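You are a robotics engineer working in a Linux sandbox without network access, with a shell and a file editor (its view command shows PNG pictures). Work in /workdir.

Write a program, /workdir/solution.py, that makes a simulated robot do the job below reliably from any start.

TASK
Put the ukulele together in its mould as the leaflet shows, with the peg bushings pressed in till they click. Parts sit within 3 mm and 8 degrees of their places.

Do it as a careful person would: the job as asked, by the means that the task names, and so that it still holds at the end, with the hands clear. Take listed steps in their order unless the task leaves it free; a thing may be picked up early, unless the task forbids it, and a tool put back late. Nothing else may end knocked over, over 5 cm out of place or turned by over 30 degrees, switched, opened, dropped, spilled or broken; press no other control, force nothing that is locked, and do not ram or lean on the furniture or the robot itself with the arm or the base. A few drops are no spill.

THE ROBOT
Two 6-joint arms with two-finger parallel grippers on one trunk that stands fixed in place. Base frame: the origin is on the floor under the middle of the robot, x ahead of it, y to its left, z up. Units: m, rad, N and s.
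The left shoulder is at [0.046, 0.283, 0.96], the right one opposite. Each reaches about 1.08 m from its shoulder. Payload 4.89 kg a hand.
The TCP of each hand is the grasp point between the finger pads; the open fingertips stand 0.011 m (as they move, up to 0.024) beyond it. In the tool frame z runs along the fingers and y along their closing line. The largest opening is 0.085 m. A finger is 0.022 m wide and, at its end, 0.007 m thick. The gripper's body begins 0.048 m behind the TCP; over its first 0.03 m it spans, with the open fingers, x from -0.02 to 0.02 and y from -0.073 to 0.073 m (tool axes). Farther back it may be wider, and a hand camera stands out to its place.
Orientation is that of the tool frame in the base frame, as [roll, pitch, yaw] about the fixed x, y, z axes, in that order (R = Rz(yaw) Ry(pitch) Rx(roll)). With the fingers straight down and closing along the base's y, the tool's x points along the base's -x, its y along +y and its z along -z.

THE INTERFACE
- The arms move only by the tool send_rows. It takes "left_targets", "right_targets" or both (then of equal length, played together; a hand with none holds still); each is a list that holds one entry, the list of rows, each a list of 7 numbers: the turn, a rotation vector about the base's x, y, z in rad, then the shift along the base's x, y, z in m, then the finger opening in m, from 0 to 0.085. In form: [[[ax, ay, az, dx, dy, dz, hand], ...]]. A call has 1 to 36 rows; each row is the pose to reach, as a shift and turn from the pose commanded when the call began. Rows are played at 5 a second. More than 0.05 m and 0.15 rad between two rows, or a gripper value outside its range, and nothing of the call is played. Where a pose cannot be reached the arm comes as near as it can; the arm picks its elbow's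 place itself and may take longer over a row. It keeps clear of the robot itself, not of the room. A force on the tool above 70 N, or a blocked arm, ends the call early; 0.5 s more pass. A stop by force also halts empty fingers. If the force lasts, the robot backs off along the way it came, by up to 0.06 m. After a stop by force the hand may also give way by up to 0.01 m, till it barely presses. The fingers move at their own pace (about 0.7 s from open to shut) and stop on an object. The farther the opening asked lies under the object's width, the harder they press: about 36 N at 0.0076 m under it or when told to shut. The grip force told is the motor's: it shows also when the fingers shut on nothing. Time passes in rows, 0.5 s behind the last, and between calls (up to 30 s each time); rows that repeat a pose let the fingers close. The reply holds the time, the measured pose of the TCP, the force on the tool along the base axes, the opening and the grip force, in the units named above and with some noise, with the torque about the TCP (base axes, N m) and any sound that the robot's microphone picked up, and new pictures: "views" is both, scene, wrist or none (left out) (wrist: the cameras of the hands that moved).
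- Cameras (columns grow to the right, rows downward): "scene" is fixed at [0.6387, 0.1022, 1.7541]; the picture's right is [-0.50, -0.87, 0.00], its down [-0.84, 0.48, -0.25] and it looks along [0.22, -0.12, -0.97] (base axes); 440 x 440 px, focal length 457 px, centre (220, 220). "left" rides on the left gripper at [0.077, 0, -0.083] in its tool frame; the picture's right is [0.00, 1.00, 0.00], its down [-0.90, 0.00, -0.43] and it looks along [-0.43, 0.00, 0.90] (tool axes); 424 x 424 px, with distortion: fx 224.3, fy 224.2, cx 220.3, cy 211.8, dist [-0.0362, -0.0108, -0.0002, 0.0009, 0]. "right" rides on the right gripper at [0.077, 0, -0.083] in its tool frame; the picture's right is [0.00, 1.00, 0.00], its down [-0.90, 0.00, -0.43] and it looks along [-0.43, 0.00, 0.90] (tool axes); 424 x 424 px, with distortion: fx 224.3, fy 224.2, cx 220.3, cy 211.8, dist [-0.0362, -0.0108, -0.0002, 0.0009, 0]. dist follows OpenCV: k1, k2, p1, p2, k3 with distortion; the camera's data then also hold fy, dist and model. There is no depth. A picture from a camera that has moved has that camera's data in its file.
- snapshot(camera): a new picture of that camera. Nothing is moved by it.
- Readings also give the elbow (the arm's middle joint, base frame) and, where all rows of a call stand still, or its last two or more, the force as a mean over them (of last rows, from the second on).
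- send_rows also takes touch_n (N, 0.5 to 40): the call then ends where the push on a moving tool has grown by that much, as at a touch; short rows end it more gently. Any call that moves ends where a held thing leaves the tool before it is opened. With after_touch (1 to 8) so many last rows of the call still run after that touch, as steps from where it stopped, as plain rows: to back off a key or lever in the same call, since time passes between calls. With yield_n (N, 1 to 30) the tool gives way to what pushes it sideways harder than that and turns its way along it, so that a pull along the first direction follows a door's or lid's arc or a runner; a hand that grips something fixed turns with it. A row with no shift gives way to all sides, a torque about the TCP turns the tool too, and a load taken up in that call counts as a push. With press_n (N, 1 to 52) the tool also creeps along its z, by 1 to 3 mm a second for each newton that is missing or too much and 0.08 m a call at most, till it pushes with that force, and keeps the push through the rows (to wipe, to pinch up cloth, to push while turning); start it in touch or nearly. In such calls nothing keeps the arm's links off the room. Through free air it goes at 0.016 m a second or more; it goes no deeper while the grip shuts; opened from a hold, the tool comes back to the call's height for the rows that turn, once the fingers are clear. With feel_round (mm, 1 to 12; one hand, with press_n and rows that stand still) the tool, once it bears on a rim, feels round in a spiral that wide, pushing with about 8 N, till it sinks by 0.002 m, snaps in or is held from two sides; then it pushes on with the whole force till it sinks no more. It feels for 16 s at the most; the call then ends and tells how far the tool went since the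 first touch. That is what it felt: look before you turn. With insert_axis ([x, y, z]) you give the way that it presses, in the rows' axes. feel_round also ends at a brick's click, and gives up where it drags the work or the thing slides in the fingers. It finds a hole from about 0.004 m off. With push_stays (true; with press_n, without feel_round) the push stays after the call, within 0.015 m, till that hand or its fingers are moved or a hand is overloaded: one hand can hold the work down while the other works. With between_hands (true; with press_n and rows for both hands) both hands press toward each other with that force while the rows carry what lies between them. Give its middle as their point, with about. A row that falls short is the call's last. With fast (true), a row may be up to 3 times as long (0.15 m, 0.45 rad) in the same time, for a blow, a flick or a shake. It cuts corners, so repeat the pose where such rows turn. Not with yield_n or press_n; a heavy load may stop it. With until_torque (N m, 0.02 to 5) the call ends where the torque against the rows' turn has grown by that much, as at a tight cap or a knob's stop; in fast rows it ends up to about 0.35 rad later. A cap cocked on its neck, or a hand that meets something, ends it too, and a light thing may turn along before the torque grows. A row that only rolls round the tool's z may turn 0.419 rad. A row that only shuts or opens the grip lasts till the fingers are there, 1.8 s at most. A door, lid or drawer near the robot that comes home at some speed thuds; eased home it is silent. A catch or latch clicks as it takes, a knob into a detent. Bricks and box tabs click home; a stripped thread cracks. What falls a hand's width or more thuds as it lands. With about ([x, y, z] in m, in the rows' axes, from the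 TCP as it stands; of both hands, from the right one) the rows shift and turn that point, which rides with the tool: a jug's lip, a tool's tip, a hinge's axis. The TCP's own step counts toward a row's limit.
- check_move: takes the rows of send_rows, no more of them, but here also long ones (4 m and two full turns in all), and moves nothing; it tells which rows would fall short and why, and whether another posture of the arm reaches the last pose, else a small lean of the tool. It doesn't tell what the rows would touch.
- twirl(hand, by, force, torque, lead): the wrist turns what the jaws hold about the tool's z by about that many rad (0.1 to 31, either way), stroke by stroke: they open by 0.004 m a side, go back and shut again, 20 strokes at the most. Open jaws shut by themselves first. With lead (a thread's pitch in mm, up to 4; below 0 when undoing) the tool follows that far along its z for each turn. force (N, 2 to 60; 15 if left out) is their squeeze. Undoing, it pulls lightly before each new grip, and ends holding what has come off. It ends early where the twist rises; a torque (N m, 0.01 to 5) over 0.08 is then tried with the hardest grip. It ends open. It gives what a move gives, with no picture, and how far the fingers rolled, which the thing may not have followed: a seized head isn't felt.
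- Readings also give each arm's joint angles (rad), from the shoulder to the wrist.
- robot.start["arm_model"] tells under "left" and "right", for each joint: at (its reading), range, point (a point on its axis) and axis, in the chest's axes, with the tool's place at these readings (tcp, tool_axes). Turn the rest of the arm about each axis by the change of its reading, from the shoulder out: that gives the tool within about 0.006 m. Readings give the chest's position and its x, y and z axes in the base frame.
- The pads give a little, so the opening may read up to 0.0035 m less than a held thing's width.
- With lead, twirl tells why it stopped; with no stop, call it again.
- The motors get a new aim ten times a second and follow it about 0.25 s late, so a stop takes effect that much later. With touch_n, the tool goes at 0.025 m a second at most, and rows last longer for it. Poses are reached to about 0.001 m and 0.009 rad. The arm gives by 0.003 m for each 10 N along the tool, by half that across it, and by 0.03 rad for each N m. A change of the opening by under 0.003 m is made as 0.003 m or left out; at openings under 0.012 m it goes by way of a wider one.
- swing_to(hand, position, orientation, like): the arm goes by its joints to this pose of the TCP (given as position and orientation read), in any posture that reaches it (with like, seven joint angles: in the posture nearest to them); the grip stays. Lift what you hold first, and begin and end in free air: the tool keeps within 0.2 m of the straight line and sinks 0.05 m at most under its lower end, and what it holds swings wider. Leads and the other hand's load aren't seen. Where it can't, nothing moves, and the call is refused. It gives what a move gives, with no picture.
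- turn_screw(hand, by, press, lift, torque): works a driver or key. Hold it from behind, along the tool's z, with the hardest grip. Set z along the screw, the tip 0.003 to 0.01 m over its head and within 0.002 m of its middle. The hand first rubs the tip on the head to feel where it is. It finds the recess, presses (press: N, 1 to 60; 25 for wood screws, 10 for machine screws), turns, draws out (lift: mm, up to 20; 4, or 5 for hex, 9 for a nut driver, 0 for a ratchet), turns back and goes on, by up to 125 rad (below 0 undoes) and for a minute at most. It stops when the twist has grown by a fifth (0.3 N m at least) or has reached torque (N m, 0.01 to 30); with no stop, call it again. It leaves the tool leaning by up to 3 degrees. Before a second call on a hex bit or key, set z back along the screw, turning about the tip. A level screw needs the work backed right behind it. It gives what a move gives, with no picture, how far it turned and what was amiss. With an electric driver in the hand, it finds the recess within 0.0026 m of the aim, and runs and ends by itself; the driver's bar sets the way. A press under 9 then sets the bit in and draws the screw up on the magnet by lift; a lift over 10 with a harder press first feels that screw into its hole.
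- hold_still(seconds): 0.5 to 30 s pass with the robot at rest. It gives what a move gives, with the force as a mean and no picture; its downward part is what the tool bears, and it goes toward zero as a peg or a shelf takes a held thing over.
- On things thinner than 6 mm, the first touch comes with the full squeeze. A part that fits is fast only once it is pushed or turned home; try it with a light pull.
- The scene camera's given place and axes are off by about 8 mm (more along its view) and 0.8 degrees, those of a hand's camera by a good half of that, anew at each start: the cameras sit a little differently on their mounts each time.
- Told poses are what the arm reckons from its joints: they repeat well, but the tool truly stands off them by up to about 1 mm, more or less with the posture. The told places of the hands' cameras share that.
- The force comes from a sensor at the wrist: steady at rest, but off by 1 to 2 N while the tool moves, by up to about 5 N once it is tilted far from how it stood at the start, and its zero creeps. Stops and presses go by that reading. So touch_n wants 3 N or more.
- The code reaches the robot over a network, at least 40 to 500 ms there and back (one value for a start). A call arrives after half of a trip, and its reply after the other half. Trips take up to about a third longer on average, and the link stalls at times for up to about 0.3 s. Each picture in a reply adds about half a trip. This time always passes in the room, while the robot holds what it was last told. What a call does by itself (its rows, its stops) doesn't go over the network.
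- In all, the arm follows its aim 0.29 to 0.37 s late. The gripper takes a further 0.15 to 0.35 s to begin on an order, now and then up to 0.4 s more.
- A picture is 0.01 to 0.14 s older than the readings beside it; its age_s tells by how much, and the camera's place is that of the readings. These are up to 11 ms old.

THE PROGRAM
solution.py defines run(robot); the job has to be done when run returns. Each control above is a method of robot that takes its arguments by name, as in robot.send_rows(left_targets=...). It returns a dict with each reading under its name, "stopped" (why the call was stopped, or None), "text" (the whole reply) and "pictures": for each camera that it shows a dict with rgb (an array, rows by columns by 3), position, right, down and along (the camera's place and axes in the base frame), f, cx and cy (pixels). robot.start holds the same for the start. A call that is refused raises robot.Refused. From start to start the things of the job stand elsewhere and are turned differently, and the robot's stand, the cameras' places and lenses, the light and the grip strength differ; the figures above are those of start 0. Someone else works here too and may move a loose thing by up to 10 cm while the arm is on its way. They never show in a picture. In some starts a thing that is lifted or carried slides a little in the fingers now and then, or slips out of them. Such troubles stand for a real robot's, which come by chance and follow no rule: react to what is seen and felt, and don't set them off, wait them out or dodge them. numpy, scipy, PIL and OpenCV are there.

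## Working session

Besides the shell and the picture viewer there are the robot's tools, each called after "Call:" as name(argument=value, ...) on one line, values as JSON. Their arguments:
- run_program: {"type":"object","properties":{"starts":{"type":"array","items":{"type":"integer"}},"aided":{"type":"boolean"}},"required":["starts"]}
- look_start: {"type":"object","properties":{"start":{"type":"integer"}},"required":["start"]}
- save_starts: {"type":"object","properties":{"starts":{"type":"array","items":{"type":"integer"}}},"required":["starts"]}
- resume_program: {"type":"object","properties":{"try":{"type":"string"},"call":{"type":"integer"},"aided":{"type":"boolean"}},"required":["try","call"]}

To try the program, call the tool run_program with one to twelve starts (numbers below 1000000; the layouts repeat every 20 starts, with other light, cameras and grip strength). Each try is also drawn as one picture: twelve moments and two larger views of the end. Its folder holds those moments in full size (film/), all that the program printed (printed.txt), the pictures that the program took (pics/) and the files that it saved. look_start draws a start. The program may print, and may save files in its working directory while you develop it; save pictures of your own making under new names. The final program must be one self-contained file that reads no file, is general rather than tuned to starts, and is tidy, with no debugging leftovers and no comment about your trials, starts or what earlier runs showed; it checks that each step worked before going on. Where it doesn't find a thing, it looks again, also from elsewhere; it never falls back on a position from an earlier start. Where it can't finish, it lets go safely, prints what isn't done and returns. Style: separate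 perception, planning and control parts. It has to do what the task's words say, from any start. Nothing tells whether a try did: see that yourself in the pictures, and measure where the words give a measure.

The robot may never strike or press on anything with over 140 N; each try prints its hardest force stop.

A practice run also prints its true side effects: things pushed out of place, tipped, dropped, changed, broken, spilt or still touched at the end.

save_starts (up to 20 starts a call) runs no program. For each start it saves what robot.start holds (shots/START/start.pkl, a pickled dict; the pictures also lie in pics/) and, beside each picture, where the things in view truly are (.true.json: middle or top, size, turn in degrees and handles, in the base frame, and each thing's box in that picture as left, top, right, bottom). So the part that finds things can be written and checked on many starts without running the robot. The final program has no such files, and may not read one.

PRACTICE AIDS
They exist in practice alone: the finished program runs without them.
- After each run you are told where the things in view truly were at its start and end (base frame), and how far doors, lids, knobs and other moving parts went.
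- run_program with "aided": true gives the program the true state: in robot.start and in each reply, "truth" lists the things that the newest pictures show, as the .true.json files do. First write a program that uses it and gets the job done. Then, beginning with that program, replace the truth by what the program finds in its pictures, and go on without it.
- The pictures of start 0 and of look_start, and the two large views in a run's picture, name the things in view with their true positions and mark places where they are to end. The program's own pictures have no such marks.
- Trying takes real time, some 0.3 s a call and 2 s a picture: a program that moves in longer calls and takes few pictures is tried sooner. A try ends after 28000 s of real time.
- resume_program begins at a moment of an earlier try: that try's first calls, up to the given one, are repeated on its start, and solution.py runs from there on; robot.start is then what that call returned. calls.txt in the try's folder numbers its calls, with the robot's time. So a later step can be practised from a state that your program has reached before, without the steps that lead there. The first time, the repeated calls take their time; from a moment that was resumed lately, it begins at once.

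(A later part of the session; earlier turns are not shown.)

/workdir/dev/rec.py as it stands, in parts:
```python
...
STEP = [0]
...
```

Call:
run_program(starts=[187,192,199,203,206,209,210], aided=true)

```text
start 187: the program ran to its end; ended at 1554 s after 674 calls; force stops 0; side effects: none; picture: runs/044_start187/film.png
truly, at the start (base frame, m): short brace middle [1.011, 0.162, 0.746], turned 5.0 degrees; long brace middle [1.074, 0.122, 0.751], turned -9.0 degrees; soundboard middle [0.752, 0.241, 0.756], turned -92.0 degrees; ukulele neck middle [0.885, 0.194, 0.768], turned -90.0 degrees; fretboard middle [0.701, -0.131, 0.754], turned -90.0 degrees; bridge middle [0.685, 0.051, 0.744], turned 0.0 degrees; tuning peg middle [0.813, 0.055, 0.769], turned -90.0 degrees; tuning peg middle [0.813, 0.013, 0.769], turned -90.0 degrees; tuning peg middle [0.813, -0.029, 0.769], turned -90.0 degrees; tuning peg middle [0.813, -0.071, 0.769], turned -90.0 degrees; string nut middle [0.777, -0.115, 0.756], turned 0.0 degrees; saddle middle [0.777, -0.2, 0.756], turned 0.0 degrees; peg bushing middle [0.813, -0.231, 0.759], turned -90.0 degrees; green plug middle [0.715, -0.352, 0.746], turned 90.0 degrees; green plug middle [0.715, -0.308, 0.746], turned 90.0 degrees; orange plug middle [0.715, -0.398, 0.746], turned 90.0 degrees
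truly, at the end (base frame, m): soundboard middle [0.961, -0.124, 0.808], turned -89.0 degrees; ukulele neck middle [0.96, 0.135, 0.783], turned -90.0 degrees; fretboard middle [0.96, 0.072, 0.809], turned -90.0 degrees; bridge middle [0.963, -0.162, 0.811], turned -89.0 degrees; bridge pin middle [0.97, -0.167, 0.808], turned -102.0 degrees; tuning peg middle [0.945, 0.257, 0.791], turned -90.0 degrees; bridge pin middle [0.956, -0.168, 0.808], turned -106.0 degrees; string nut middle [0.829, 0.135, 0.742], turned -171.0 degrees; saddle middle [0.964, -0.157, 0.818], turned 91.0 degrees; peg bushing middle [0.945, 0.257, 0.802], turned 162.0 degrees; dome knob middle [0.697, 0.414, 0.749], turned -90.0 degrees; orange plug middle [0.715, -0.398, 0.746], turned 90.0 degrees; orange plug middle [0.715, -0.442, 0.746], turned 90.0 degrees; green plug middle [0.715, -0.352, 0.746], turned 90.0 degrees; green plug middle [0.715, -0.308, 0.746], turned 90.0 degrees; white plug middle [0.715, -0.488, 0.746], turned 90.0 degrees
failed [14]

start 192: the program ran to its end; ended at 1759 s after 610 calls; force stops 0; side effects: none; picture: runs/044_start192/film.png
truly, at the start (base frame, m): short brace middle [1.022, 0.141, 0.753], turned -6.0 degrees; long brace middle [1.08, 0.168, 0.746], turned 16.0 degrees; soundboard middle [0.757, 0.241, 0.756], turned -90.0 degrees; ukulele neck middle [0.885, 0.194, 0.768], turned -90.0 degrees; fretboard middle [0.711, -0.125, 0.754], turned -95.0 degrees; bridge middle [0.68, 0.066, 0.744], turned -23.0 degrees; tuning peg middle [0.813, 0.055, 0.769], turned -90.0 degrees; tuning peg middle [0.813, 0.013, 0.769], turned -90.0 degrees; bridge pin middle [0.777, 0.026, 0.759], turned -90.0 degrees; tuning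 peg middle [0.813, -0.029, 0.769], turned -90.0 degrees; tuning peg middle [0.813, -0.071, 0.769], turned -90.0 degrees; string nut middle [0.777, -0.115, 0.756], turned 0.0 degrees; saddle middle [0.777, -0.2, 0.756], turned 0.0 degrees; green plug middle [0.716, -0.308, 0.746], turned 90.0 degrees; green plug middle [0.716, -0.352, 0.746], turned 90.0 degrees; orange plug middle [0.716, -0.398, 0.746], turned 90.0 degrees
truly, at the end (base frame, m): soundboard middle [0.96, -0.124, 0.808], turned -90.0 degrees; ukulele neck middle [0.961, 0.135, 0.783], turned -90.0 degrees; fretboard middle [0.839, 0.079, 0.754], turned -100.0 degrees; bridge middle [0.96, -0.162, 0.811], turned -90.0 degrees; string nut middle [0.777, -0.115, 0.756], turned 0.0 degrees; saddle middle [0.777, -0.2, 0.756], turned 0.0 degrees; peg bushing middle [0.874, 0.255, 0.745], turned -1.0 degrees; dome knob middle [0.697, 0.414, 0.749], turned -90.0 degrees; orange plug middle [0.716, -0.398, 0.746], turned 90.0 degrees; orange plug middle [0.716, -0.442, 0.746], turned 90.0 degrees; green plug middle [0.716, -0.352, 0.746], turned 90.0 degrees; green plug middle [0.716, -0.308, 0.746], turned 90.0 degrees; white plug middle [0.716, -0.488, 0.746], turned 90.0 degrees; dome knob middle [0.749, 0.414, 0.749], turned -90.0 degrees; output jack middle [0.753, 0.474, 0.755], turned -90.0 degrees; potentiometer middle [0.75, 0.528, 0.758], turned -90.0 degrees
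failed [9, 12, 14]

start 199: the program ran to its end; ended at 3062 s after 1064 calls; force stops 0; side effects: none; picture: runs/044_start199/film.png
truly, at the start (base frame, m): short brace middle [1.022, 0.173, 0.752], turned -7.0 degrees; long brace middle [1.073, 0.103, 0.752], turned -9.0 degrees; soundboard middle [0.752, 0.242, 0.756], turned -93.0 degrees; ukulele neck middle [0.885, 0.194, 0.768], turned -90.0 degrees; fretboard middle [0.704, -0.129, 0.754], turned -92.0 degrees; bridge middle [0.686, 0.059, 0.744], turned 22.0 degrees; tuning peg middle [0.813, 0.055, 0.769], turned -90.0 degrees; tuning peg middle [0.813, 0.013, 0.769], turned -90.0 degrees; tuning peg middle [0.813, -0.029, 0.769], turned -90.0 degrees; tuning peg middle [0.813, -0.071, 0.769], turned -90.0 degrees; string nut middle [0.777, -0.115, 0.756], turned 0.0 degrees; saddle middle [0.777, -0.2, 0.756], turned 0.0 degrees; peg bushing middle [0.805, -0.162, 0.759], turned -89.0 degrees; peg bushing middle [0.813, -0.196, 0.759], turned -84.0 degrees; peg bushing middle [0.814, -0.224, 0.759], turned -84.0 degrees; dome knob middle [0.697, 0.414, 0.749], turned -90.0 degrees
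truly, at the end (base frame, m): soundboard middle [0.961, -0.125, 0.808], turned -89.0 degrees; ukulele neck middle [0.96, 0.135, 0.783], turned -90.0 degrees; fretboard middle [0.846, 0.072, 0.75], turned -91.0 degrees; bridge middle [0.962, -0.163, 0.811], turned -89.0 degrees; string nut middle [0.777, -0.115, 0.756], turned 0.0 degrees; saddle middle [0.962, -0.157, 0.816], turned 92.0 degrees; dome knob middle [0.697, 0.414, 0.749], turned -90.0 degrees; orange plug middle [0.715, -0.398, 0.746], turned 90.0 degrees; orange plug middle [0.715, -0.442, 0.746], turned 90.0 degrees; green plug middle [0.715, -0.352, 0.746], turned 90.0 degrees; white plug middle [0.715, -0.488, 0.746], turned 90.0 degrees; green plug middle [0.715, -0.308, 0.746], turned 90.0 degrees; dome knob middle [0.749, 0.414, 0.749], turned -90.0 degrees; output jack middle [0.753, 0.474, 0.755], turned -90.0 degrees; potentiometer middle [0.75, 0.528, 0.758], turned -90.0 degrees; white plug middle [0.715, -0.532, 0.746], turned 90.0 degrees
failed [12, 14]

start 203: the program ran to its end; ended at 1827 s after 903 calls; force stops 0; side effects: none; picture: runs/044_start203/film.png
truly, at the start (base frame, m): short brace middle [1.012, 0.14, 0.746], turned 1.0 degrees; long brace middle [1.062, 0.135, 0.754], turned 4.0 degrees; soundboard middle [0.757, 0.241, 0.756], turned -90.0 degrees; ukulele neck middle [0.885, 0.194, 0.768], turned -90.0 degrees; fretboard middle [0.699, -0.13, 0.754], turned -97.0 degrees; bridge middle [0.685, 0.058, 0.744], turned -15.0 degrees; tuning peg middle [0.813, 0.055, 0.769], turned -90.0 degrees; tuning peg middle [0.813, 0.013, 0.769], turned -90.0 degrees; tuning peg middle [0.813, -0.029, 0.769], turned -90.0 degrees; tuning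 peg middle [0.813, -0.071, 0.769], turned -90.0 degrees; string nut middle [0.777, -0.115, 0.756], turned 0.0 degrees; saddle middle [0.777, -0.2, 0.756], turned 0.0 degrees; peg bushing middle [0.812, -0.11, 0.759], turned -96.0 degrees; peg bushing middle [0.805, -0.157, 0.759], turned -82.0 degrees; peg bushing middle [0.805, -0.195, 0.759], turned -103.0 degrees; peg bushing middle [0.813, -0.231, 0.759], turned -90.0 degrees
truly, at the end (base frame, m): soundboard middle [0.961, -0.124, 0.808], turned -90.0 degrees; ukulele neck middle [0.96, 0.134, 0.783], turned -90.0 degrees; fretboard middle [0.96, 0.07, 0.809], turned -90.0 degrees; bridge middle [0.961, -0.162, 0.811], turned -90.0 degrees; tuning peg middle [0.975, 0.219, 0.791], turned -90.0 degrees; tuning peg middle [0.945, 0.219, 0.791], turned -90.0 degrees; tuning peg middle [0.975, 0.257, 0.791], turned -90.0 degrees; tuning peg middle [0.945, 0.257, 0.791], turned -90.0 degrees; string nut middle [0.961, 0.188, 0.811], turned 90.0 degrees; saddle middle [0.961, -0.156, 0.816], turned 90.0 degrees; peg bushing middle [0.975, 0.256, 0.802], turned -98.0 degrees; peg bushing middle [0.945, 0.256, 0.802], turned -67.0 degrees; peg bushing middle [0.975, 0.219, 0.802], turned -104.0 degrees; peg bushing middle [0.945, 0.219, 0.802], turned 20.0 degrees; dome knob middle [0.697, 0.414, 0.749], turned -90.0 degrees; orange plug middle [0.715, -0.398, 0.746], turned 90.0 degrees
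failed []

start 206: the program ran to its end; ended at 2941 s after 940 calls; force stops 0; side effects: none; picture: runs/044_start206/film.png
truly, at the start (base frame, m): short brace middle [1.007, 0.163, 0.746], turned -7.0 degrees; long brace middle [1.068, 0.146, 0.754], turned 1.0 degrees; soundboard middle [0.757, 0.241, 0.756], turned -90.0 degrees; ukulele neck middle [0.885, 0.194, 0.768], turned -90.0 degrees; fretboard middle [0.701, -0.131, 0.754], turned -90.0 degrees; bridge middle [0.683, 0.065, 0.744], turned 5.0 degrees; tuning peg middle [0.813, 0.055, 0.769], turned -90.0 degrees; bridge pin middle [0.777, 0.06, 0.759], turned -90.0 degrees; tuning peg middle [0.813, 0.013, 0.769], turned -90.0 degrees; bridge pin middle [0.777, 0.026, 0.759], turned -90.0 degrees; tuning peg middle [0.813, -0.029, 0.769], turned -90.0 degrees; bridge pin middle [0.777, -0.008, 0.759], turned -90.0 degrees; tuning peg middle [0.813, -0.071, 0.769], turned -90.0 degrees; bridge pin middle [0.777, -0.042, 0.759], turned -90.0 degrees; string nut middle [0.777, -0.115, 0.756], turned 0.0 degrees; saddle middle [0.777, -0.2, 0.756], turned 0.0 degrees
truly, at the end (base frame, m): soundboard middle [0.96, -0.126, 0.808], turned -90.0 degrees; ukulele neck middle [0.96, 0.134, 0.783], turned -90.0 degrees; fretboard middle [0.96, 0.072, 0.809], turned -90.0 degrees; bridge middle [0.961, -0.164, 0.811], turned -90.0 degrees; bridge pin middle [0.777, 0.06, 0.759], turned -90.0 degrees; bridge pin middle [0.777, 0.026, 0.759], turned -90.0 degrees; tuning peg middle [0.924, 0.231, 0.777], turned -82.0 degrees; bridge pin middle [0.777, -0.008, 0.759], turned -90.0 degrees; string nut middle [0.961, 0.189, 0.812], turned 90.0 degrees; saddle middle [0.853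, -0.044, 0.741], turned -155.0 degrees; switch tip middle [0.691, 0.484, 0.753], turned -90.0 degrees; dome knob middle [0.697, 0.414, 0.749], turned -90.0 degrees; orange plug middle [0.715, -0.398, 0.746], turned 90.0 degrees; orange plug middle [0.715, -0.442, 0.746], turned 90.0 degrees; green plug middle [0.715, -0.352, 0.746], turned 90.0 degrees; white plug middle [0.715, -0.488, 0.746], turned 90.0 degrees
failed [6, 11, 15]

start 209: the program ran to its end; ended at 2222 s after 807 calls; force stops 1, the hardest at 70 N; side effects: none; picture: runs/044_start209/film.png
truly, at the start (base frame, m): short brace middle [1.029, 0.115, 0.754], turned 0.0 degrees; long brace middle [1.074, 0.12, 0.754], turned 1.0 degrees; soundboard middle [0.757, 0.241, 0.756], turned -90.0 degrees; ukulele neck middle [0.885, 0.194, 0.768], turned -90.0 degrees; fretboard middle [0.701, -0.131, 0.754], turned -90.0 degrees; bridge middle [0.686, 0.055, 0.744], turned -10.0 degrees; tuning peg middle [0.813, 0.055, 0.769], turned -90.0 degrees; tuning peg middle [0.813, 0.013, 0.769], turned -90.0 degrees; tuning peg middle [0.813, -0.029, 0.769], turned -90.0 degrees; tuning peg middle [0.813, -0.071, 0.769], turned -90.0 degrees; string nut middle [0.777, -0.115, 0.756], turned 0.0 degrees; saddle middle [0.777, -0.2, 0.756], turned 0.0 degrees; peg bushing middle [0.813, -0.231, 0.759], turned -90.0 degrees; green plug middle [0.715, -0.308, 0.746], turned 90.0 degrees; green plug middle [0.715, -0.352, 0.746], turned 90.0 degrees; orange plug middle [0.715, -0.398, 0.746], turned 90.0 degrees
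truly, at the end (base frame, m): soundboard middle [0.96, -0.126, 0.808], turned -90.0 degrees; ukulele neck middle [0.96, 0.133, 0.783], turned -90.0 degrees; fretboard middle [0.96, 0.07, 0.809], turned -90.0 degrees; bridge middle [0.96, -0.165, 0.811], turned -90.0 degrees; tuning peg middle [0.945, 0.257, 0.791], turned -90.0 degrees; bridge pin middle [0.777, 0.026, 0.759], turned -73.0 degrees; bridge pin middle [0.858, -0.109, 0.743], turned -39.0 degrees; string nut middle [0.961, 0.188, 0.811], turned -89.0 degrees; saddle middle [0.96, -0.159, 0.816], turned 90.0 degrees; switch tip middle [0.691, 0.484, 0.753], turned -90.0 degrees; dome knob middle [0.697, 0.414, 0.749], turned -90.0 degrees; knurled nut middle [0.691, 0.522, 0.755], turned -90.0 degrees; knurled nut middle [0.691, 0.56, 0.755], turned -90.0 degrees; orange plug middle [0.715, -0.398, 0.746], turned 90.0 degrees; orange plug middle [0.715, -0.442, 0.746], turned 90.0 degrees; green plug middle [0.715, -0.352, 0.746], turned 90.0 degrees
failed [17, 19]

start 210: the program ran to its end; ended at 1169 s after 508 calls; force stops 0; side effects: none; picture: runs/044_start210/film.png
truly, at the start (base frame, m): short brace middle [1.006, 0.14, 0.746], turned 5.0 degrees; long brace middle [1.059, 0.092, 0.754], turned 2.0 degrees; soundboard middle [0.757, 0.241, 0.756], turned -90.0 degrees; ukulele neck middle [0.885, 0.194, 0.768], turned -90.0 degrees; fretboard middle [0.711, -0.128, 0.754], turned -95.0 degrees; bridge middle [0.725, 0.062, 0.744], turned 0.0 degrees; tuning peg middle [0.813, 0.055, 0.769], turned -90.0 degrees; bridge pin middle [0.777, 0.06, 0.759], turned -90.0 degrees; tuning peg middle [0.813, 0.013, 0.769], turned -90.0 degrees; bridge pin middle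 [0.777, 0.026, 0.759], turned -90.0 degrees; tuning peg middle [0.813, -0.029, 0.769], turned -90.0 degrees; tuning peg middle [0.813, -0.071, 0.769], turned -90.0 degrees; string nut middle [0.777, -0.115, 0.756], turned 0.0 degrees; saddle middle [0.777, -0.2, 0.756], turned 0.0 degrees; peg bushing middle [0.814, -0.202, 0.759], turned -90.0 degrees; green plug middle [0.715, -0.352, 0.746], turned 90.0 degrees
truly, at the end (base frame, m): short brace middle [0.97, -0.206, 0.81], turned 124.0 degrees; soundboard middle [0.961, -0.125, 0.808], turned -90.0 degrees; ukulele neck middle [0.96, 0.133, 0.783], turned -90.0 degrees; fretboard middle [0.732, -0.104, 0.749], turned -91.0 degrees; bridge middle [0.961, -0.164, 0.811], turned -90.0 degrees; bridge pin middle [0.777, 0.06, 0.759], turned -90.0 degrees; bridge pin middle [0.777, 0.026, 0.759], turned -90.0 degrees; bridge pin middle [0.777, -0.008, 0.759], turned -90.0 degrees; bridge pin middle [0.777, -0.042, 0.759], turned -90.0 degrees; string nut middle [0.777, -0.115, 0.756], turned 0.0 degrees; saddle middle [0.777, -0.2, 0.756], turned 0.0 degrees; dome knob middle [0.697, 0.414, 0.749], turned -90.0 degrees; orange plug middle [0.715, -0.398, 0.746], turned 90.0 degrees; orange plug middle [0.715, -0.442, 0.746], turned 90.0 degrees; green plug middle [0.715, -0.352, 0.746], turned 90.0 degrees; green plug middle [0.715, -0.308, 0.746], turned 90.0 degrees
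failed [0, 12, 14]
```

```bash
cd /workdir/dev; cat > ev.sh <<'EOF'
#!/bin/bash
# ev.sh run_start step : events of one step
awk "/^STEP $2 /{f=1;print;next} /^STEP/{f=0} f" /workdir/runs/${1/_/_start}/trace.txt | grep -vE "^   (${3:-measure|relocate|settle|fingers|push|feel})" | sed -E 's/ +/ /g; s/ around \[[^]]*\]//' | cut -c1-${4:-190}
EOF
chmod +x ev.sh; for s in 187 192 199 203 206 209 210; do echo "== $s: $(awk '/^STEP/{k=$2} /FORCED/{printf "F%s ",k} /SLIP/{printf "s%s ",k} /TROUBLE/{printf "X%s ",k} /CRASH/{printf "CRASH%s ",k}' ../runs/044_start$s/trace.txt)"; done; ./ev.sh 044_192 12; ./ev.sh 044_199 12; ./ev.sh 044_210 12
```

```text
== 187: F2 s2 s5 F7 s7 F9 s9 F10 s10 F14 s14 X14 
== 192: s7 F9 s9 X9 s10 F11 s11 F12 s12 X12 F13 s13 X14 CRASH14 
== 199: F1 s1 F2 s2 F3 s3 F5 s5 F8 s8 F9 s9 F11 s11 F12 s12 X12 X14 CRASH14 F15 s15 
== 203: F1 s1 F2 s2 s3 F7 s7 F11 s11 F12 s12 F13 s13 F14 s14 F16 s16 
== 206: F0 s0 F1 s1 s2 F6 s6 X6 F10 s10 F11 s11 s11 X11 F14 s14 F15 s15 s15 X15 
== 209: F10 s10 F14 s14 s14 s17 X17 F18 s18 X19 
== 210: F0 s0 s0 X0 F2 s2 s9 F12 s12 X12 F13 s13 X14 CRASH14 
STEP 12 fretboard call 444 t 1188.5 cpu 263 MB 429
 plan left fretboard [ 709.9 -124.4 754.6] yaw-94.9 up[-0. 0. 1.] | A [0 0] w41 lean42 az-95 | A [0 0] w41 lean42 az-90 call 444
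 FORCED 0.641058963208935
PRINT fretboard: the part slipped out of the fingers
 SLIP fretboard after 12.5 s [134.3 206.9 36.1] call 455
 found 0.73 fretboard [845.4 81.2 744. ] yaw-87.1 up[ 0. -0. 1.] True TRUTH [([847.0, 79.0, 750.0], -87.0, 21)] cpu 11 call 463
 found 0.59 fretboard [846.1 62.7 745.1] yaw-87.3 up[-0. 0. 1.] True TRUTH [([847.0, 79.0, 750.0], -87.0, 21)] cpu 34 call 463
 plan left fretboard [845.4 81.2 744. ] yaw-87.1 up[ 0. -0. 1.] | A [-20 0] w40 lean46 az-87 | A [-20 0] w40 lean46 az-90 call 463
PRINT fretboard: the fingers missed the fretboard
 found 0.33 fretboard [919.2 138.6 779.6] yaw75.8 up[0. 0. 1.] True TRUTH [([845.0, 78.0, 761.0], -87.0, 90)] cpu 10 call 478
 found 0.21 fretboard [873.8 62.2 742.6] yaw-88.5 up[ 0. -0. 1.] True TRUTH [([845.0, 78.0, 761.0], -87.0, 90)] cpu 32 call 478
 found 0.36 fretboard [958.8 44.1 809.9] yaw-90.2 up[-0. -0. 1.] True TRUTH [([845.0, 78.0, 761.0], -87.0, 90)] cpu 8 call 506
 found 0.25 fretboard [950.9 -3.1 840.1] yaw-265.1 up[0.3 0. 0.95] True TRUTH [([845.0, 78.0, 761.0], -87.0, 90)] cpu 18 call 506
 found 0.32 fretboard [868.3 99.6 796.8] yaw86.0 up[-0.23 -0.08 0.97] True TRUTH [([845.0, 78.0, 761.0], -87.0, 90)] cpu 7 call 512
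 found 0.28 fretboard [955.5 73. 810. ] yaw-91.8 up[0. 0. 1.] True TRUTH [([845.0, 78.0, 761.0], -87.0, 90)] cpu 18 call 512
 found 0.33 fretboard [1002.7 -278.5 800.8] yaw-84.1 up[-0.08 0.11 0.99] True TRUTH [([845.0, 78.0, 761.0], -87.0, 90)] cpu 7 call 519
 found 0.24 fretboard [ 932.2 -233. 809.2] yaw-186.1 up[0. 0. 1.] True TRUTH [([845.0, 78.0, 761.0], -87.0, 90)] cpu 14 call 519
 found 0.28 fretboard [911.3 56.4 808.9] yaw-81.5 up[-0. 0. 1.] True TRUTH [([845.0, 78.0, 761.0], -87.0, 90)] cpu 8 call 526
 found 0.26 fretboard [903.2 73.1 754.2] yaw-90.7 up[ 0. -0. 1.] True TRUTH [([845.0, 78.0, 761.0], -87.0, 90)] cpu 16 call 526
PRINT TROUBLE 12 no fretboard is to be found
STEP 12 fretboard call 654 t 1767.6 cpu 234 MB 408
 plan left fretboard [ 703.5 -128.2 754. ] yaw-92.0 up[-0. 0. 1.] | A [0 0] w41 lean42 az-92 | A [0 0] w41 lean42 az-90 call 654
 FORCED 0.6242085859879851
PRINT fretboard: the part slipped out of the fingers
 SLIP fretboard after 12.2 s [135.3 203.7 29.6] call 665
 found 0.98 fretboard [846.3 72.4 749.2] yaw-91.1 up[ 0.01 -0.37 0.93] True TRUTH [([846.0, 72.0, 750.0], -91.0, 22)] cpu 6 call 673
 detour fretboard [846.3 72.4 749.2] yaw-91.1 up[ 0.01 -0.37 0.93] None cpu 0
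 shove fretboard [846.3 72.4 749.2] yaw-91.1 up[ 0.01 -0.37 0.93] lean5 az0 [ 0. -20. 0.] call 675
 found 0.99 fretboard [846.3 72.2 749.4] yaw-91.1 up[ 0.01 -0.37 0.93] True TRUTH [([846.0, 72.0, 750.0], -91.0, 22)] cpu 8 call 686
 detour fretboard [846.3 72.2 749.4] yaw-91.1 up[ 0.01 -0.37 0.93] None cpu 0
 shove fretboard [846.3 72.2 749.4] yaw-91.1 up[ 0.01 -0.37 0.93] lean5 az0 [ 0. -20. 0.] call 688
 found 0.98 fretboard [846.2 72.3 749.4] yaw-91.0 up[ 0.01 -0.36 0.93] True TRUTH [([846.0, 72.0, 750.0], -91.0, 22)] cpu 8 call 699
 detour fretboard [846.2 72.3 749.4] yaw-91.0 up[ 0.01 -0.36 0.93] None cpu 0
 shove fretboard [846.2 72.3 749.4] yaw-91.0 up[ 0.01 -0.36 0.93] lean5 az0 [ 0. -20. 0.] call 701
 found 0.98 fretboard [846.2 72.2 749.4] yaw-91.1 up[ 0.01 -0.37 0.93] True TRUTH [([846.0, 72.0, 750.0], -91.0, 22)] cpu 8 call 712
 detour fretboard [846.2 72.2 749.4] yaw-91.1 up[ 0.01 -0.37 0.93] None cpu 0
 shove fretboard [846.2 72.2 749.4] yaw-91.1 up[ 0.01 -0.37 0.93] lean5 az0 [ 0. -20. 0.] call 714
 found 0.99 fretboard [846.2 72.4 749.4] yaw-91.0 up[ 0.01 -0.36 0.93] True TRUTH [([846.0, 72.0, 750.0], -91.0, 22)] cpu 7 call 725
 detour fretboard [846.2 72.4 749.4] yaw-91.0 up[ 0.01 -0.36 0.93] None cpu 0
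 shove fretboard [846.2 72.4 749.4] yaw-91.0 up[ 0.01 -0.36 0.93] lean5 az0 [ 0. -20. 0.] call 727
 found 0.98 fretboard [846.2 72.3 749.5] yaw-91.1 up[ 0.01 -0.37 0.93] True TRUTH [([846.0, 72.0, 750.0], -91.0, 22)] cpu 9 call 738
 detour fretboard [846.2 72.3 749.5] yaw-91.1 up[ 0.01 -0.37 0.93] None cpu 0
 shove fretboard [846.2 72.3 749.5] yaw-91.1 up[ 0.01 -0.37 0.93] lean5 az0 [ 0. -20. 0.] call 740
 found 0.98 fretboard [846.2 72.3 749.6] yaw-91.1 up[ 0.01 -0.37 0.93] True TRUTH [([846.0, 72.0, 750.0], -91.0, 22)] cpu 10 call 751
 detour fretboard [846.2 72.3 749.6] yaw-91.1 up[ 0.01 -0.37 0.93] None cpu 0
 shove fretboard [846.2 72.3 749.6] yaw-91.1 up[ 0.01 -0.37 0.93] lean5 az0 [ 0. -20. 0.] call 753
 found 0.99 fretboard [846.2 72.3 749.3] yaw-91.1 up[ 0.01 -0.37 0.93] True TRUTH [([846.0, 72.0, 750.0], -91.0, 22)] cpu 8 call 764
 detour fretboard [846.2 72.3 749.3] yaw-91.1 up[ 0.01 -0.37 0.93] None cpu 0
 shove fretboard [846.2 72.3 749.3] yaw-91.1 up[ 0.01 -0.37 0.93] lean5 az0 [ 0. -20. 0.] call 766
 found 0.99 fretboard [846.3 72.3 749.4] yaw-91.1 up[ 0.01 -0.37 0.93] True TRUTH [([846.0, 72.0, 750.0], -91.0, 22)] cpu 12 call 777
 detour fretboard [846.3 72.3 749.4] yaw-91.1 up[ 0.01 -0.37 0.93] None cpu 0
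 shove fretboard [846.3 72.3 749.4] yaw-91.1 up[ 0.01 -0.37 0.93] lean5 az0 [ 0. -20. 0.] call 779
 found 0.99 fretboard [846.2 72.2 749.6] yaw-91.1 up[ 0.01 -0.37 0.93] True TRUTH [([846.0, 72.0, 750.0], -91.0, 22)] cpu 11 call 790
 detour fretboard [846.2 72.2 749.6] yaw-91.1 up[ 0.01 -0.37 0.93] None cpu 0
 shove fretboard [846.2 72.2 749.6] yaw-91.1 up[ 0.01 -0.37 0.93] lean5 az0 [ 0. -20. 0.] call 792
 found 0.98 fretboard [846.3 72.3 749.6] yaw-91.1 up[ 0.01 -0.37 0.93] True TRUTH [([846.0, 72.0, 750.0], -91.0, 22)] cpu 12 call 803
 detour fretboard [846.3 72.3 749.6] yaw-91.1 up[ 0.01 -0.37 0.93] None cpu 0
 shove fretboard [846.3 72.3 749.6] yaw-91.1 up[ 0.01 -0.37 0.93] lean5 az0 [ 0. -20. 0.] call 805
 found 0.98 fretboard [846.2 72.3 749.5] yaw-91.1 up[ 0.01 -0.37 0.93] True TRUTH [([846.0, 72.0, 750.0], -91.0, 22)] cpu 9 call 816
 detour fretboard [846.2 72.3 749.5] yaw-91.1 up[ 0.01 -0.37 0.93] None cpu 0
 shove fretboard [846.2 72.3 749.5] yaw-91.1 up[ 0.01 -0.37 0.93] lean5 az0 [ 0. -20. 0.] call 818
 found 0.99 fretboard [846.2 72.2 749.3] yaw-91.1 up[ 0.01 -0.37 0.93] True TRUTH [([846.0, 72.0, 750.0], -91.0, 22)] cpu 12 call 829
 detour fretboard [846.2 72.2 749.3] yaw-91.1 up[ 0.01 -0.37 0.93] None cpu 0
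 shove fretboard [846.2 72.2 749.3] yaw-91.1 up[ 0.01 -0.37 0.93] lean5 az0 [ 0. -20. 0.] call 831
 found 0.98 fretboard [846.2 72.5 749.6] yaw-91.1 up[ 0.01 -0.36 0.93] True TRUTH [([846.0, 72.0, 750.0], -91.0, 22)] cpu 11 call 842
 detour fretboard [846.2 72.5 749.6] yaw-91.1 up[ 0.01 -0.36 0.93] None cpu 0
 shove fretboard [846.2 72.5 749.6] yaw-91.1 up[ 0.01 -0.36 0.93] lean5 az0 [ 0. -20. 0.] call 844
 found 0.98 fretboard [846.1 72.3 749.4] yaw-91.1 up[ 0.01 -0.37 0.93] True TRUTH [([846.0, 72.0, 750.0], -91.0, 22)] cpu 12 call 855
 detour fretboard [846.1 72.3 749.4] yaw-91.1 up[ 0.01 -0.37 0.93] None cpu 0
 shove fretboard [846.1 72.3 749.4] yaw-91.1 up[ 0.01 -0.37 0.93] lean5 az0 [ 0. -20. 0.] call 857
 found 0.98 fretboard [846.2 72.3 749.4] yaw-91.1 up[ 0.01 -0.37 0.93] True TRUTH [([846.0, 72.0, 750.0], -91.0, 22)] cpu 11 call 868
 detour fretboard [846.2 72.3 749.4] yaw-91.1 up[ 0.01 -0.37 0.93] None cpu 1
 shove fretboard [846.2 72.3 749.4] yaw-91.1 up[ 0.01 -0.37 0.93] lean5 az0 [ 0. -20. 0.] call 870
 found 0.97 fretboard [846.2 72.4 749.5] yaw-91.1 up[ 0.01 -0.36 0.93] True TRUTH [([846.0, 72.0, 750.0], -91.0, 22)] cpu 12 call 881
 detour fretboard [846.2 72.4 749.5] yaw-91.1 up[ 0.01 -0.36 0.93] None cpu 0
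 shove fretboard [846.2 72.4 749.5] yaw-91.1 up[ 0.01 -0.36 0.93] lean5 az0 [ 0. -20. 0.] call 883
 found 0.98 fretboard [846.3 72.3 749.3] yaw-91.1 up[ 0.01 -0.37 0.93] True TRUTH [([846.0, 72.0, 750.0], -91.0, 22)] cpu 11 call 894
 detour fretboard [846.3 72.3 749.3] yaw-91.1 up[ 0.01 -0.37 0.93] None cpu 0
 shove fretboard [846.3 72.3 749.3] yaw-91.1 up[ 0.01 -0.37 0.93] lean5 az0 [ 0. -20. 0.] call 896
 found 0.98 fretboard [846.2 72.3 749.7] yaw-91.1 up[ 0.01 -0.35 0.94] True TRUTH [([846.0, 72.0, 750.0], -91.0, 22)] cpu 10 call 907
 detour fretboard [846.2 72.3 749.7] yaw-91.1 up[ 0.01 -0.35 0.94] None cpu 0
 shove fretboard [846.2 72.3 749.7] yaw-91.1 up[ 0.01 -0.35 0.94] lean5 az0 [ 0. -20. 0.] call 909
 found 0.98 fretboard [846.1 72.3 749.6] yaw-91.1 up[ 0.01 -0.36 0.93] True TRUTH [([846.0, 72.0, 750.0], -91.0, 22)] cpu 9 call 920
PRINT TROUBLE 12 the fretboard could not be put in
STEP 12 fretboard call 409 t 938.7 cpu 189 MB 336
 plan left fretboard [ 712. -128.5 755.2] yaw-94.5 up[-0. 0. 1.] | A [0 0] w41 lean42 az-95 | A [0 0] w41 lean42 az-90 call 409
 FORCED 0.1
PRINT fretboard: the part slipped out of the fingers
 SLIP fretboard after 6.3 s [15.9 24.8 7.1] call 420
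 found 0.96 fretboard [ 732.6 -104.4 749.8] yaw-91.4 up[ 0.01 -0.32 0.95] True TRUTH [([732.0, -104.0, 749.0], -91.0, 19)] cpu 8 call 429
 detour fretboard [ 732.6 -104.4 749.8] yaw-91.4 up[ 0.01 -0.32 0.95] None cpu 0
PRINT fretboard: there is no way to take the fretboard
 found 0.96 fretboard [ 732.6 -104.5 749.7] yaw-91.3 up[ 0.01 -0.32 0.95] True TRUTH [([732.0, -104.0, 749.0], -91.0, 19)] cpu 8 call 436
 detour fretboard [ 732.6 -104.5 749.7] yaw-91.3 up[ 0.01 -0.32 0.95] None cpu 0
 shove fretboard [ 732.6 -104.5 749.7] yaw-91.3 up[ 0.01 -0.32 0.95] lean5 az0 [ 0. -45. 0.] call 437
 found 0.98 fretboard [ 732.6 -104.5 749.4] yaw-91.3 up[ 0.01 -0.33 0.95] True TRUTH [([732.0, -104.0, 749.0], -91.0, 19)] cpu 8 call 447
 detour fretboard [ 732.6 -104.5 749.4] yaw-91.3 up[ 0.01 -0.33 0.95] None cpu 0
PRINT fretboard: there is no way to take the fretboard
 found 0.99 fretboard [ 732.7 -104.5 749.6] yaw-91.3 up[ 0.01 -0.32 0.95] True TRUTH [([732.0, -104.0, 749.0], -91.0, 19)] cpu 7 call 454
 detour fretboard [ 732.7 -104.5 749.6] yaw-91.3 up[ 0.01 -0.32 0.95] None cpu 0
 shove fretboard [ 732.7 -104.5 749.6] yaw-91.3 up[ 0.01 -0.32 0.95] lean5 az0 [ 0. -45. 0.] call 455
 found 0.98 fretboard [ 732.5 -104.5 749.7] yaw-91.3 up[ 0.01 -0.33 0.95] True TRUTH [([732.0, -104.0, 749.0], -91.0, 19)] cpu 8 call 465
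 detour fretboard [ 732.5 -104.5 749.7] yaw-91.3 up[ 0.01 -0.33 0.95] None cpu 0
PRINT fretboard: there is no way to take the fretboard
 found 0.96 fretboard [ 732.7 -104.6 749.7] yaw-91.3 up[ 0.01 -0.32 0.95] True TRUTH [([732.0, -104.0, 749.0], -91.0, 19)] cpu 7 call 472
PRINT TROUBLE 12 the fretboard could not be put in
```

```bash
cd /workdir/dev; cat src/o_grips.py
```

```text
RELEASE_GAP = 6 * MM
STEP_BACK = 0.022


@dataclass(eq=False)
class Grip:
    """A way to hold a part: the pinch, the tool's pose in the part's frame and a cost for a poor bite."""
    pinch: Pinch
    tool: Pose
    cost: float = 0.0

    def __post_init__(self):
        self.point, self.width = np.array(self.pinch.point) * MM, self.pinch.width * MM
        self.opening = min(self.width + self.pinch.gap * MM, WIDEST)
        self.slack = min(self.width + RELEASE_GAP, WIDEST)

    def lean(self, pose):
        return np.arccos(-0.999999 * (pose.R[2] @ self.tool.R[:, 2]))

    def suits(self, pose):
        """Whether, with the part in this pose, the tool comes from above and closes about level."""
        _, across, along = pose.R[2] @ self.tool.R
        return along < -0.45 and abs(across) < 0.25

    @cached_property
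    def awkwardness(self):
        """Low if, with the part upright, the tool stands steeply and the camera has the best view of it."""
        sight = np.arccos(unit(self.tool(CAMERA_MOUNT.p) - self.point)[2]) / DEG
        return ((sight - self.pinch.sight) / 20) ** 2 + (self.lean(Pose()) / (30 * DEG)) ** 2 + self.pinch.cost + self.cost


@dataclass
class Plan:
    """Which hand takes a part to the goal and how; if the other hand fetches it, with what grip and where they meet."""
    side: str
    grip: Grip
    goal: Pose
    fetch: Grip | None = None
    meeting: Pose | None = None


def other_side(side):
    return "left" if side == "right" else "right"


def closing_lines(pinch):
    if pinch.closing is None:
        return [heading(angle) for angle in np.arange(0, 360, 15) * DEG]
    return [pinch.closing, -pinch.closing]


def pinching(point, R, width, depth):
    """The tool pose that has the point well inside the pads, whose lowest corner is depth under it."""
    inset = min(depth / (abs(R[2, 0]) + abs(R[2, 2])), FINGER_WIDTH / 2)
    return Pose(point - R @ [-np.sign(R[2, 0]) * (FINGER_WIDTH / 2 - inset), 0, fingertip(width) - inset], R)


def grips_from_above(kind, pose, shallow=1.0):
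    """All usual grips by which the part may be taken as it lies."""
    for pinch in kind.pinches:
        point = pose(np.array(pinch.point) * MM)
        for closing in closing_lines(pinch):
            across = pose.R @ closing
            if abs(across[2]) < (0.5 if kind.is_long else 0.2):
                down = unit(across * across[2] - Z)
                for lean in np.arange(-46, 47, 4) * DEG:
                    along = turn(across * lean) @ down
                    R = np.c_[cross(across, along), across, along]
                    tool = pinching(point, R, pinch.width * MM, pinch.depth * shallow * MM)
                    yield Grip(pinch, pose.inv @ tool)


@lru_cache(maxsize=None)
def side_grips(kind):
    """The grips from all round that a part which has fallen over is turned by. The pads touch only its pinch."""
    grips = []
    for pinch in kind.side_pinches:
        point, width = np.array(pinch.point) * MM, pinch.width * MM
        for across, angle, x, inset in product(closing_lines(pinch), np.arange(0, 360, 5) * DEG,
                                               (0, 5.5, -5.5, 8.5, -8.5), (4, 2) if kind.is_round else (4, 2, 1)):
            along = turn(across * angle) @ -Z
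            R = np.c_[cross(across, along), across, along]
            tool = Pose(point - R @ [x * MM, 0, fingertip(width) - inset * MM], R)
            body = tool.inv(part_cloud(kind))
            wide = body[np.abs(body[:, 1]) > width / 2 + 0.3 * MM]
            if not np.any((np.abs(wide[:, 0]) < FINGER_WIDTH / 2 + 0.5 * MM) & (wide[:, 2] < fingertip(width) + 0.5 * MM)):
                grips.append(Grip(pinch, tool, 6 / inset + abs(x) / 10))
    return grips


def rough_grips(kind, pose):
    """Grips by any two opposite sides. They only serve to get a part out of a tight spot."""
    points = pose(part_cloud(kind))
    angles = [bearing(axis) for axis in pose.R.T if abs(axis[2]) < 0.36]
    if kind.is_round and abs(pose.R[2, 2]) > 0.9:
        angles = np.arange(0, 180, 15) * DEG
    for angle, sign, share, bite in product(angles, (1, -1), (0, 0.25, -0.25, 0.42, -0.42), (1.0, 0.6)):
        across = sign * heading(angle)
        frame = Pose(pose(kind.middle) * (1, 1, 0), np.c_[cross(across, Z), across, Z])
        local = frame.inv(points)
        place = share * np.ptp(local[:, 0])
        heights = local[np.abs(local[:, 0] - place) < 5 * MM, 2]
        depth = max(bite * np.ptp(heights) - 0.7 * MM, MM)
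        point = frame(np.array([place, 0, heights.max() - 0.3 * depth]))
        for lean in np.arange(-44, 45, 4) * DEG:
            along = turn(across * lean) @ -Z
            R = np.c_[cross(across, along), across, along]
            x, y, z = pinching(point, R, 0, 0.7 * depth).inv(points).T
            held = y[(np.abs(x) < FINGER_WIDTH / 2 + MM) & (z < fingertip(0) + 1.5 * MM)]
            if len(held) and 4 * MM < (width := np.ptp(held)) < WIDEST - 6 * MM:
                middle = point + across * (held.min() + width / 2)
                pinch = Pinch(pose.inv(middle) / MM, across @ pose.R, width / MM, gap=6, steady=False)
                yield Grip(pinch, pose.inv @ pinching(middle, R, width, 0.7 * depth), 5 * abs(share) + 6 * MM / depth)


def pinched(grip, tool):
    """The tool's pose in the part's frame once the closing pads have centred and squared the part."""
    R = tool.R
    if grip.pinch.closing is not None:
        R = turn_between(R[:, 1], grip.tool.R[:, 1]) @ R
    lever = tool.inv(grip.point) * (1, 0, 1)
    return Pose(grip.point - R @ lever, R)


def stepped_back(tool, rise, back=STEP_BACK):
    """The pose from which the camera sees what was between the fingers."""
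    return tool.shifted(way_out(tool) * rise - back * ahead(tool))


def backed(tool, distance):
    return tool.shifted(-tool.R[:, 2] * distance)


def overlap(tool, openings, relief, own=None, room=4):
    """How much higher the hand has to stay to clear the relief; infinite if it meets the part's own."""
    most = -np.inf
    for opening in openings:
        fingers, rest = map(tool, hand_cloud(round(opening / MM)))
        if own and own.clearance(rest, room) < room * MM:
            return np.inf
        most = max(most, 0.4 * MM - relief.clearance(fingers, 1), room * MM - relief.clearance(rest, room))
    return most


def strain(model, tool, rise, reserve=1.0):
    """How far the wrist is from its usual spin; infinite if this pose or the view of it is out of reach."""
    if not model.reaches(tool, tool.shifted(way_out(tool) * rise), stepped_back(tool, rise + 0.01), reserve=reserve):
        return np.inf
    return 0.4 * abs(model.posture(tool)[5] + 2.6)


def seats_of(step, host):
    """The poses that the part may take in its host."""
    turns = step.kind.turns or 24
    return [host @ step.seat @ Pose(R=turn(Z * 2 * np.pi * k / turns)) for k in range(turns)]


def crowding(relief, places):
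    """How much stands about each place that is higher than it."""
    return sum(weight * np.clip(relief.height(places, margin) - places[..., 2], 0, most)
               for margin, most, weight in ((15, 0.02, 15), (30, 0.003, 300), (45, 0.04, 4), (80, 0.04, 3)))


def free_place(bench, relief, model):
    """The most open place on the bench that is near to an arm."""
    places = bench.places(np.arange(-370, 240, 10), np.arange(-255, -100, 10))
    return places[np.argmin(crowding(relief, places) + np.linalg.norm(places - model.base, axis=1))]


def plan_sweep(bench, model, thing):
    """The poses by which the shut fingers push a part toward more open ground, or else drag it by its top; or None."""
    relief, points = bench.relief(without=thing), thing.pose(part_cloud(thing.kind))
    low, high = points[:, 2].min(), points[:, 2].max()
    steps = [heading(angle * DEG) * length for angle in range(0, 360, 30) for length in (0.02, 0.045)]
    steps = [step for step in steps if all(abs(relief.clearance(points + share * step / 4)) < 2 * MM for share in (1, 2, 3, 4))]
    steps.sort(key=lambda step: crowding(relief, np.r_[thing.middle[:2], low + MM] + step) + step[0])
    angles = np.arange(0, 360, 45) * DEG
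    for pushing, step, lean, azimuth, spin in product((True, False), steps[:8], (5, 15, 25, 35), angles, angles):
        R, way = leaning(azimuth, lean * DEG) @ turn(Z * spin), unit(step)
        tips = hand_cloud(0)[0] @ R.T
        foot = tips[tips[:, 2] < tips[:, 2].min() + 0.5 * MM].mean(0)
        start = Pose(np.r_[thing.middle[:2], low + 1.2 * MM if pushing else high - MM] - foot, R)
        if pushing:
            front = np.max(tips[tips[:, 2] + start.p[2] < high + MM] @ way) + start.p @ way
            start = start.shifted(way * (np.min(points @ way) - front - 1.5 * MM))
        poses = [start] + straight(start, start.shifted(step), 0.004)
        if model.reaches(start, poses[-1], start.shifted(Z * 0.03)):
            if all(overlap(pose, (0,), relief, room=2) <= 0 for pose in poses[::2] + poses[-1:]):
                return poses
    return None


class Planner:
    """Chooses how a part is held, so that the hand fits both where it lies and where it goes."""

    def __init__(self, bench, models, thing, step, host):
        self.bench, self.models, self.thing, self.kind, self.step = bench, models, thing, thing.kind, step
        self.seats = seats_of(step, host)
        self.relief = bench.relief(without=thing)
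        self.own, self.own_seated = (Relief(bench.floor, Thing(self.kind, pose).pieces) for pose in (thing.pose, self.seats[0]))
        for name in ("grips", "taking", "seating", "direct", "onward"):
            setattr(self, name, lru_cache(maxsize=None)(getattr(self, name)))

    def grips(self, pose):
        """Groups of the grips that may take the part in this pose, the likelier first."""
        usual = [list(grips_from_above(self.kind, pose, shallow)) for shallow in (1.0, 0.7)]
        return usual * (self.kind in BRACES or pose.tilt < 0.6) + [[grip for grip in side_grips(self.kind) if grip.suits(pose)]]

    def taking(self, side, grip, pose):
        """The cost of taking the part in this pose. A pose that is only planned needs more reach to spare."""
        tool, is_here = pose @ grip.tool, pose is self.thing.pose
        cost = strain(self.models[side], tool, 0.045, 1 if is_here else 3)
        if cost < np.inf and overlap(tool, (grip.width, grip.opening), self.relief, self.own if is_here else None) <= 0:
            return cost
        return np.inf

    def seating(self, side, grip):
        """The cost and the seat for the easiest way to put the part in with this grip."""
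        if grip.lean(Pose()) > 61 * DEG or not grip.pinch.steady:
            return np.inf, None
        costs = [strain(self.models[side], seat @ grip.tool, self.step.entry * MM + 0.02) for seat in self.seats]
        for cost, seat in sorted(zip(costs, self.seats), key=lambda entry: entry[0]):
            if (cost < np.inf
                    and overlap(seat @ grip.tool, (grip.width, grip.slack), self.relief, self.own_seated) <= self.step.early * MM
                    and (self.kind not in BRACES or plan_rocking(self.models[side], self.kind, seat.shifted(X * 3 * MM), grip))):
                return cost + grip.awkwardness, seat
        return np.inf, None

    def direct(self, pose):
        """The best plan that takes the part from this pose to its seat, or None."""
        best, lowest = None, np.inf
        for grips in self.grips(pose):
            for grip, side in product(sorted(grips, key=lambda grip: grip.awkwardness), self.models):
                if grip.pinch.steady and grip.lean(Pose()) < 61 * DEG and grip.awkwardness < lowest:
                    if (cost := self.taking(side, grip, pose)) < lowest:
                        effort, seat = self.seating(side, grip)
                        if cost + effort < lowest:
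                            best, lowest = Plan(side, grip, seat), cost + effort
            if best:
                return best
        return self.two_handed(pose) if self.kind in BRACES else None

    def two_handed(self, pose):
        """A plan in which one hand fetches the part and hands it to the other."""
        upright = list(grips_from_above(self.kind, Pose()))
        for side in ("right", "left"):
            firsts = [(cost, grip) for grip in self.grips(pose)[0] if (cost := self.taking(other_side(side), grip, pose)) < np.inf]
            seconds = [(*self.seating(side, grip), grip) for grip in upright if firsts]
            pairs = [(a + b, fetch, grip, seat) for a, fetch in firsts for b, seat, grip in seconds
                     if b < np.inf and abs(fetch.point[1] - grip.point[1]) > 0.035]
            for _, fetch, grip, seat in sorted(pairs, key=lambda pair: pair[0]):
                if hands_apart(fetch, grip) and (meeting := self.meeting(side, fetch, grip)):
                    return Plan(side, grip, seat, fetch, meeting)
        return None

    def meeting(self, side, fetch, grip):
        """A pose for the part low over the bench's front at which both hands reach it from above."""
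        left, right = (grip, fetch) if side == "left" else (fetch, grip)
        across = Y * np.sign(left.point[1] - right.point[1])
        up = -unit((fetch.tool.R[:, 2] + grip.tool.R[:, 2]) * (1, 0, 1))
        bulk = np.concatenate([part_cloud(self.kind), *(way.tool(points) for way in (fetch, grip) for points in hand_cloud(24))])
        for place, yaw in product(self.bench.places((-200, -120, -40), (-205,)), np.array([0, 15, -15, 30, -30]) * DEG):
            pose = clear_of(self.relief, Pose(place, turn(Z * yaw) @ np.array([cross(across, up), across, up])), bulk, 7 * MM)
            if max(strain(self.models[side], pose @ grip.tool, 0.06, 3),
                   strain(self.models[other_side(side)], pose @ fetch.tool, 0.06, 3)) < np.inf:
                return pose
        return None

    @cached_property
    def clearings(self):
        """Frames on the open bench, turned all ways."""
        yaws = np.array([0, 180, 90, 270, *range(30, 360, 90), *range(60, 360, 90)]) * DEG + self.bench.mould.yaw
        places = [free_place(self.bench, self.relief, model) for model in self.models.values()]
        return [Pose.level(place, yaw) for place, yaw in product(places, yaws)]

    @cached_property
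    def stops(self):
        """Poses in which the part may be set down on its way: on its stand, across a rail or on the open bench."""
        kind, bench = self.kind, self.bench
        if kind.stand:
            return [bench.homes[kind]] if kind in bench.homes else []
        lies = [R for R in kind.lies if R[2, 2] > -0.5 and (R[2, 2] < 0.5 or kind not in (PEG, PIN))]
        lies += [turn(X * np.pi / 2)] * (kind is BUSHING)
        rails = [riser.pose @ Pose.level(rail.mean(0) * (1, 1, 2) - 0.02 * Y, yaw * DEG)
                 for riser in bench.of_kind(SOUNDBOARD.stand, False) * (kind in BARS)
                 for rail, yaw in product(riser.kind.pieces[:2], (-90, 90))]
        return [frame @ standing(kind, 0, R) for R, frame in product(lies, rails + self.clearings)]

    def setting(self, side, grip, stop):
        """The cost of setting the part down at a stop. Unless it is to stand there, it may fall a little."""
        tool = stop @ grip.tool
        if not grip.suits(stop) or strain(self.models[side], tool, 0.03, 2) == np.inf:
            return np.inf
        fall = max(0.0, overlap(tool, (grip.width, grip.slack), self.relief))
        return fall / (2 * MM) if fall < (2 * MM if stop.tilt < 0.1 else 12 * MM) else np.inf

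    def transfer(self, pose, stop, more=()):
        """The best plan that takes the part from this pose to a stop, or None. It may use more than the usual grips."""
        best, lowest = None, np.inf
        grips = [(grip.cost + grip.pinch.cost + (grip.lean(pose) ** 2 + grip.lean(stop) ** 2) / 0.3, grip)
                 for grips in (*self.grips(pose), more) for grip in grips if grip.suits(stop)]
        for (cost, grip), side in product(sorted(grips, key=lambda entry: entry[0]), self.models):
            if cost < lowest and self.taking(side, grip, pose) < np.inf:
                if (cost := cost + self.setting(side, grip, stop)) < lowest:
                    best, lowest = Plan(side, grip, stop), cost
        return best

    def onward(self, pose, stages, more=()):
        """The first move of a way to the seat by so many stops, or None."""
        if not stages:
            return self.direct(pose)
        return next((plan for stop in self.stops if stop is not pose and self.onward(stop, stages - 1)
                     and (plan := self.transfer(pose, stop, more))), None)

    def detour(self):
        """A plan that sets the part down on its way; failing that, more upright or as it lies on the open bench."""
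        here = self.thing.pose
        if (plan := self.onward(here, 1)) or self.kind.stand:
            return plan
        rough = tuple(rough_grips(self.kind, here))
        if plan := self.onward(here, 1, rough) or self.onward(here, 2, rough):
            return plan
        stops = [stop for stop in self.stops if stop.tilt < here.tilt - 1]
        stops += [frame @ standing(self.kind, 0, laid_flat(self.kind, here, self.relief).R) for frame in self.clearings]
        return next(filter(None, (self.transfer(here, stop, rough) for stop in stops)), None)


def hands_apart(fetch, grip):
    """Whether two hands that hold one part stay clear of each other as they come and go."""
    giver, taker = (np.concatenate(hand_cloud(round(way.opening / MM) + 6)) for way in (fetch, grip))
    tree, taker = cKDTree(fetch.tool(giver[::7])), grip.tool(taker)
    if tree.query(taker[::7], distance_upper_bound=0.02)[0].min() < 0.016:
        return False
    return cKDTree(fetch.tool(giver)).query(taker, distance_upper_bound=0.02)[0].min() > 0.016
```

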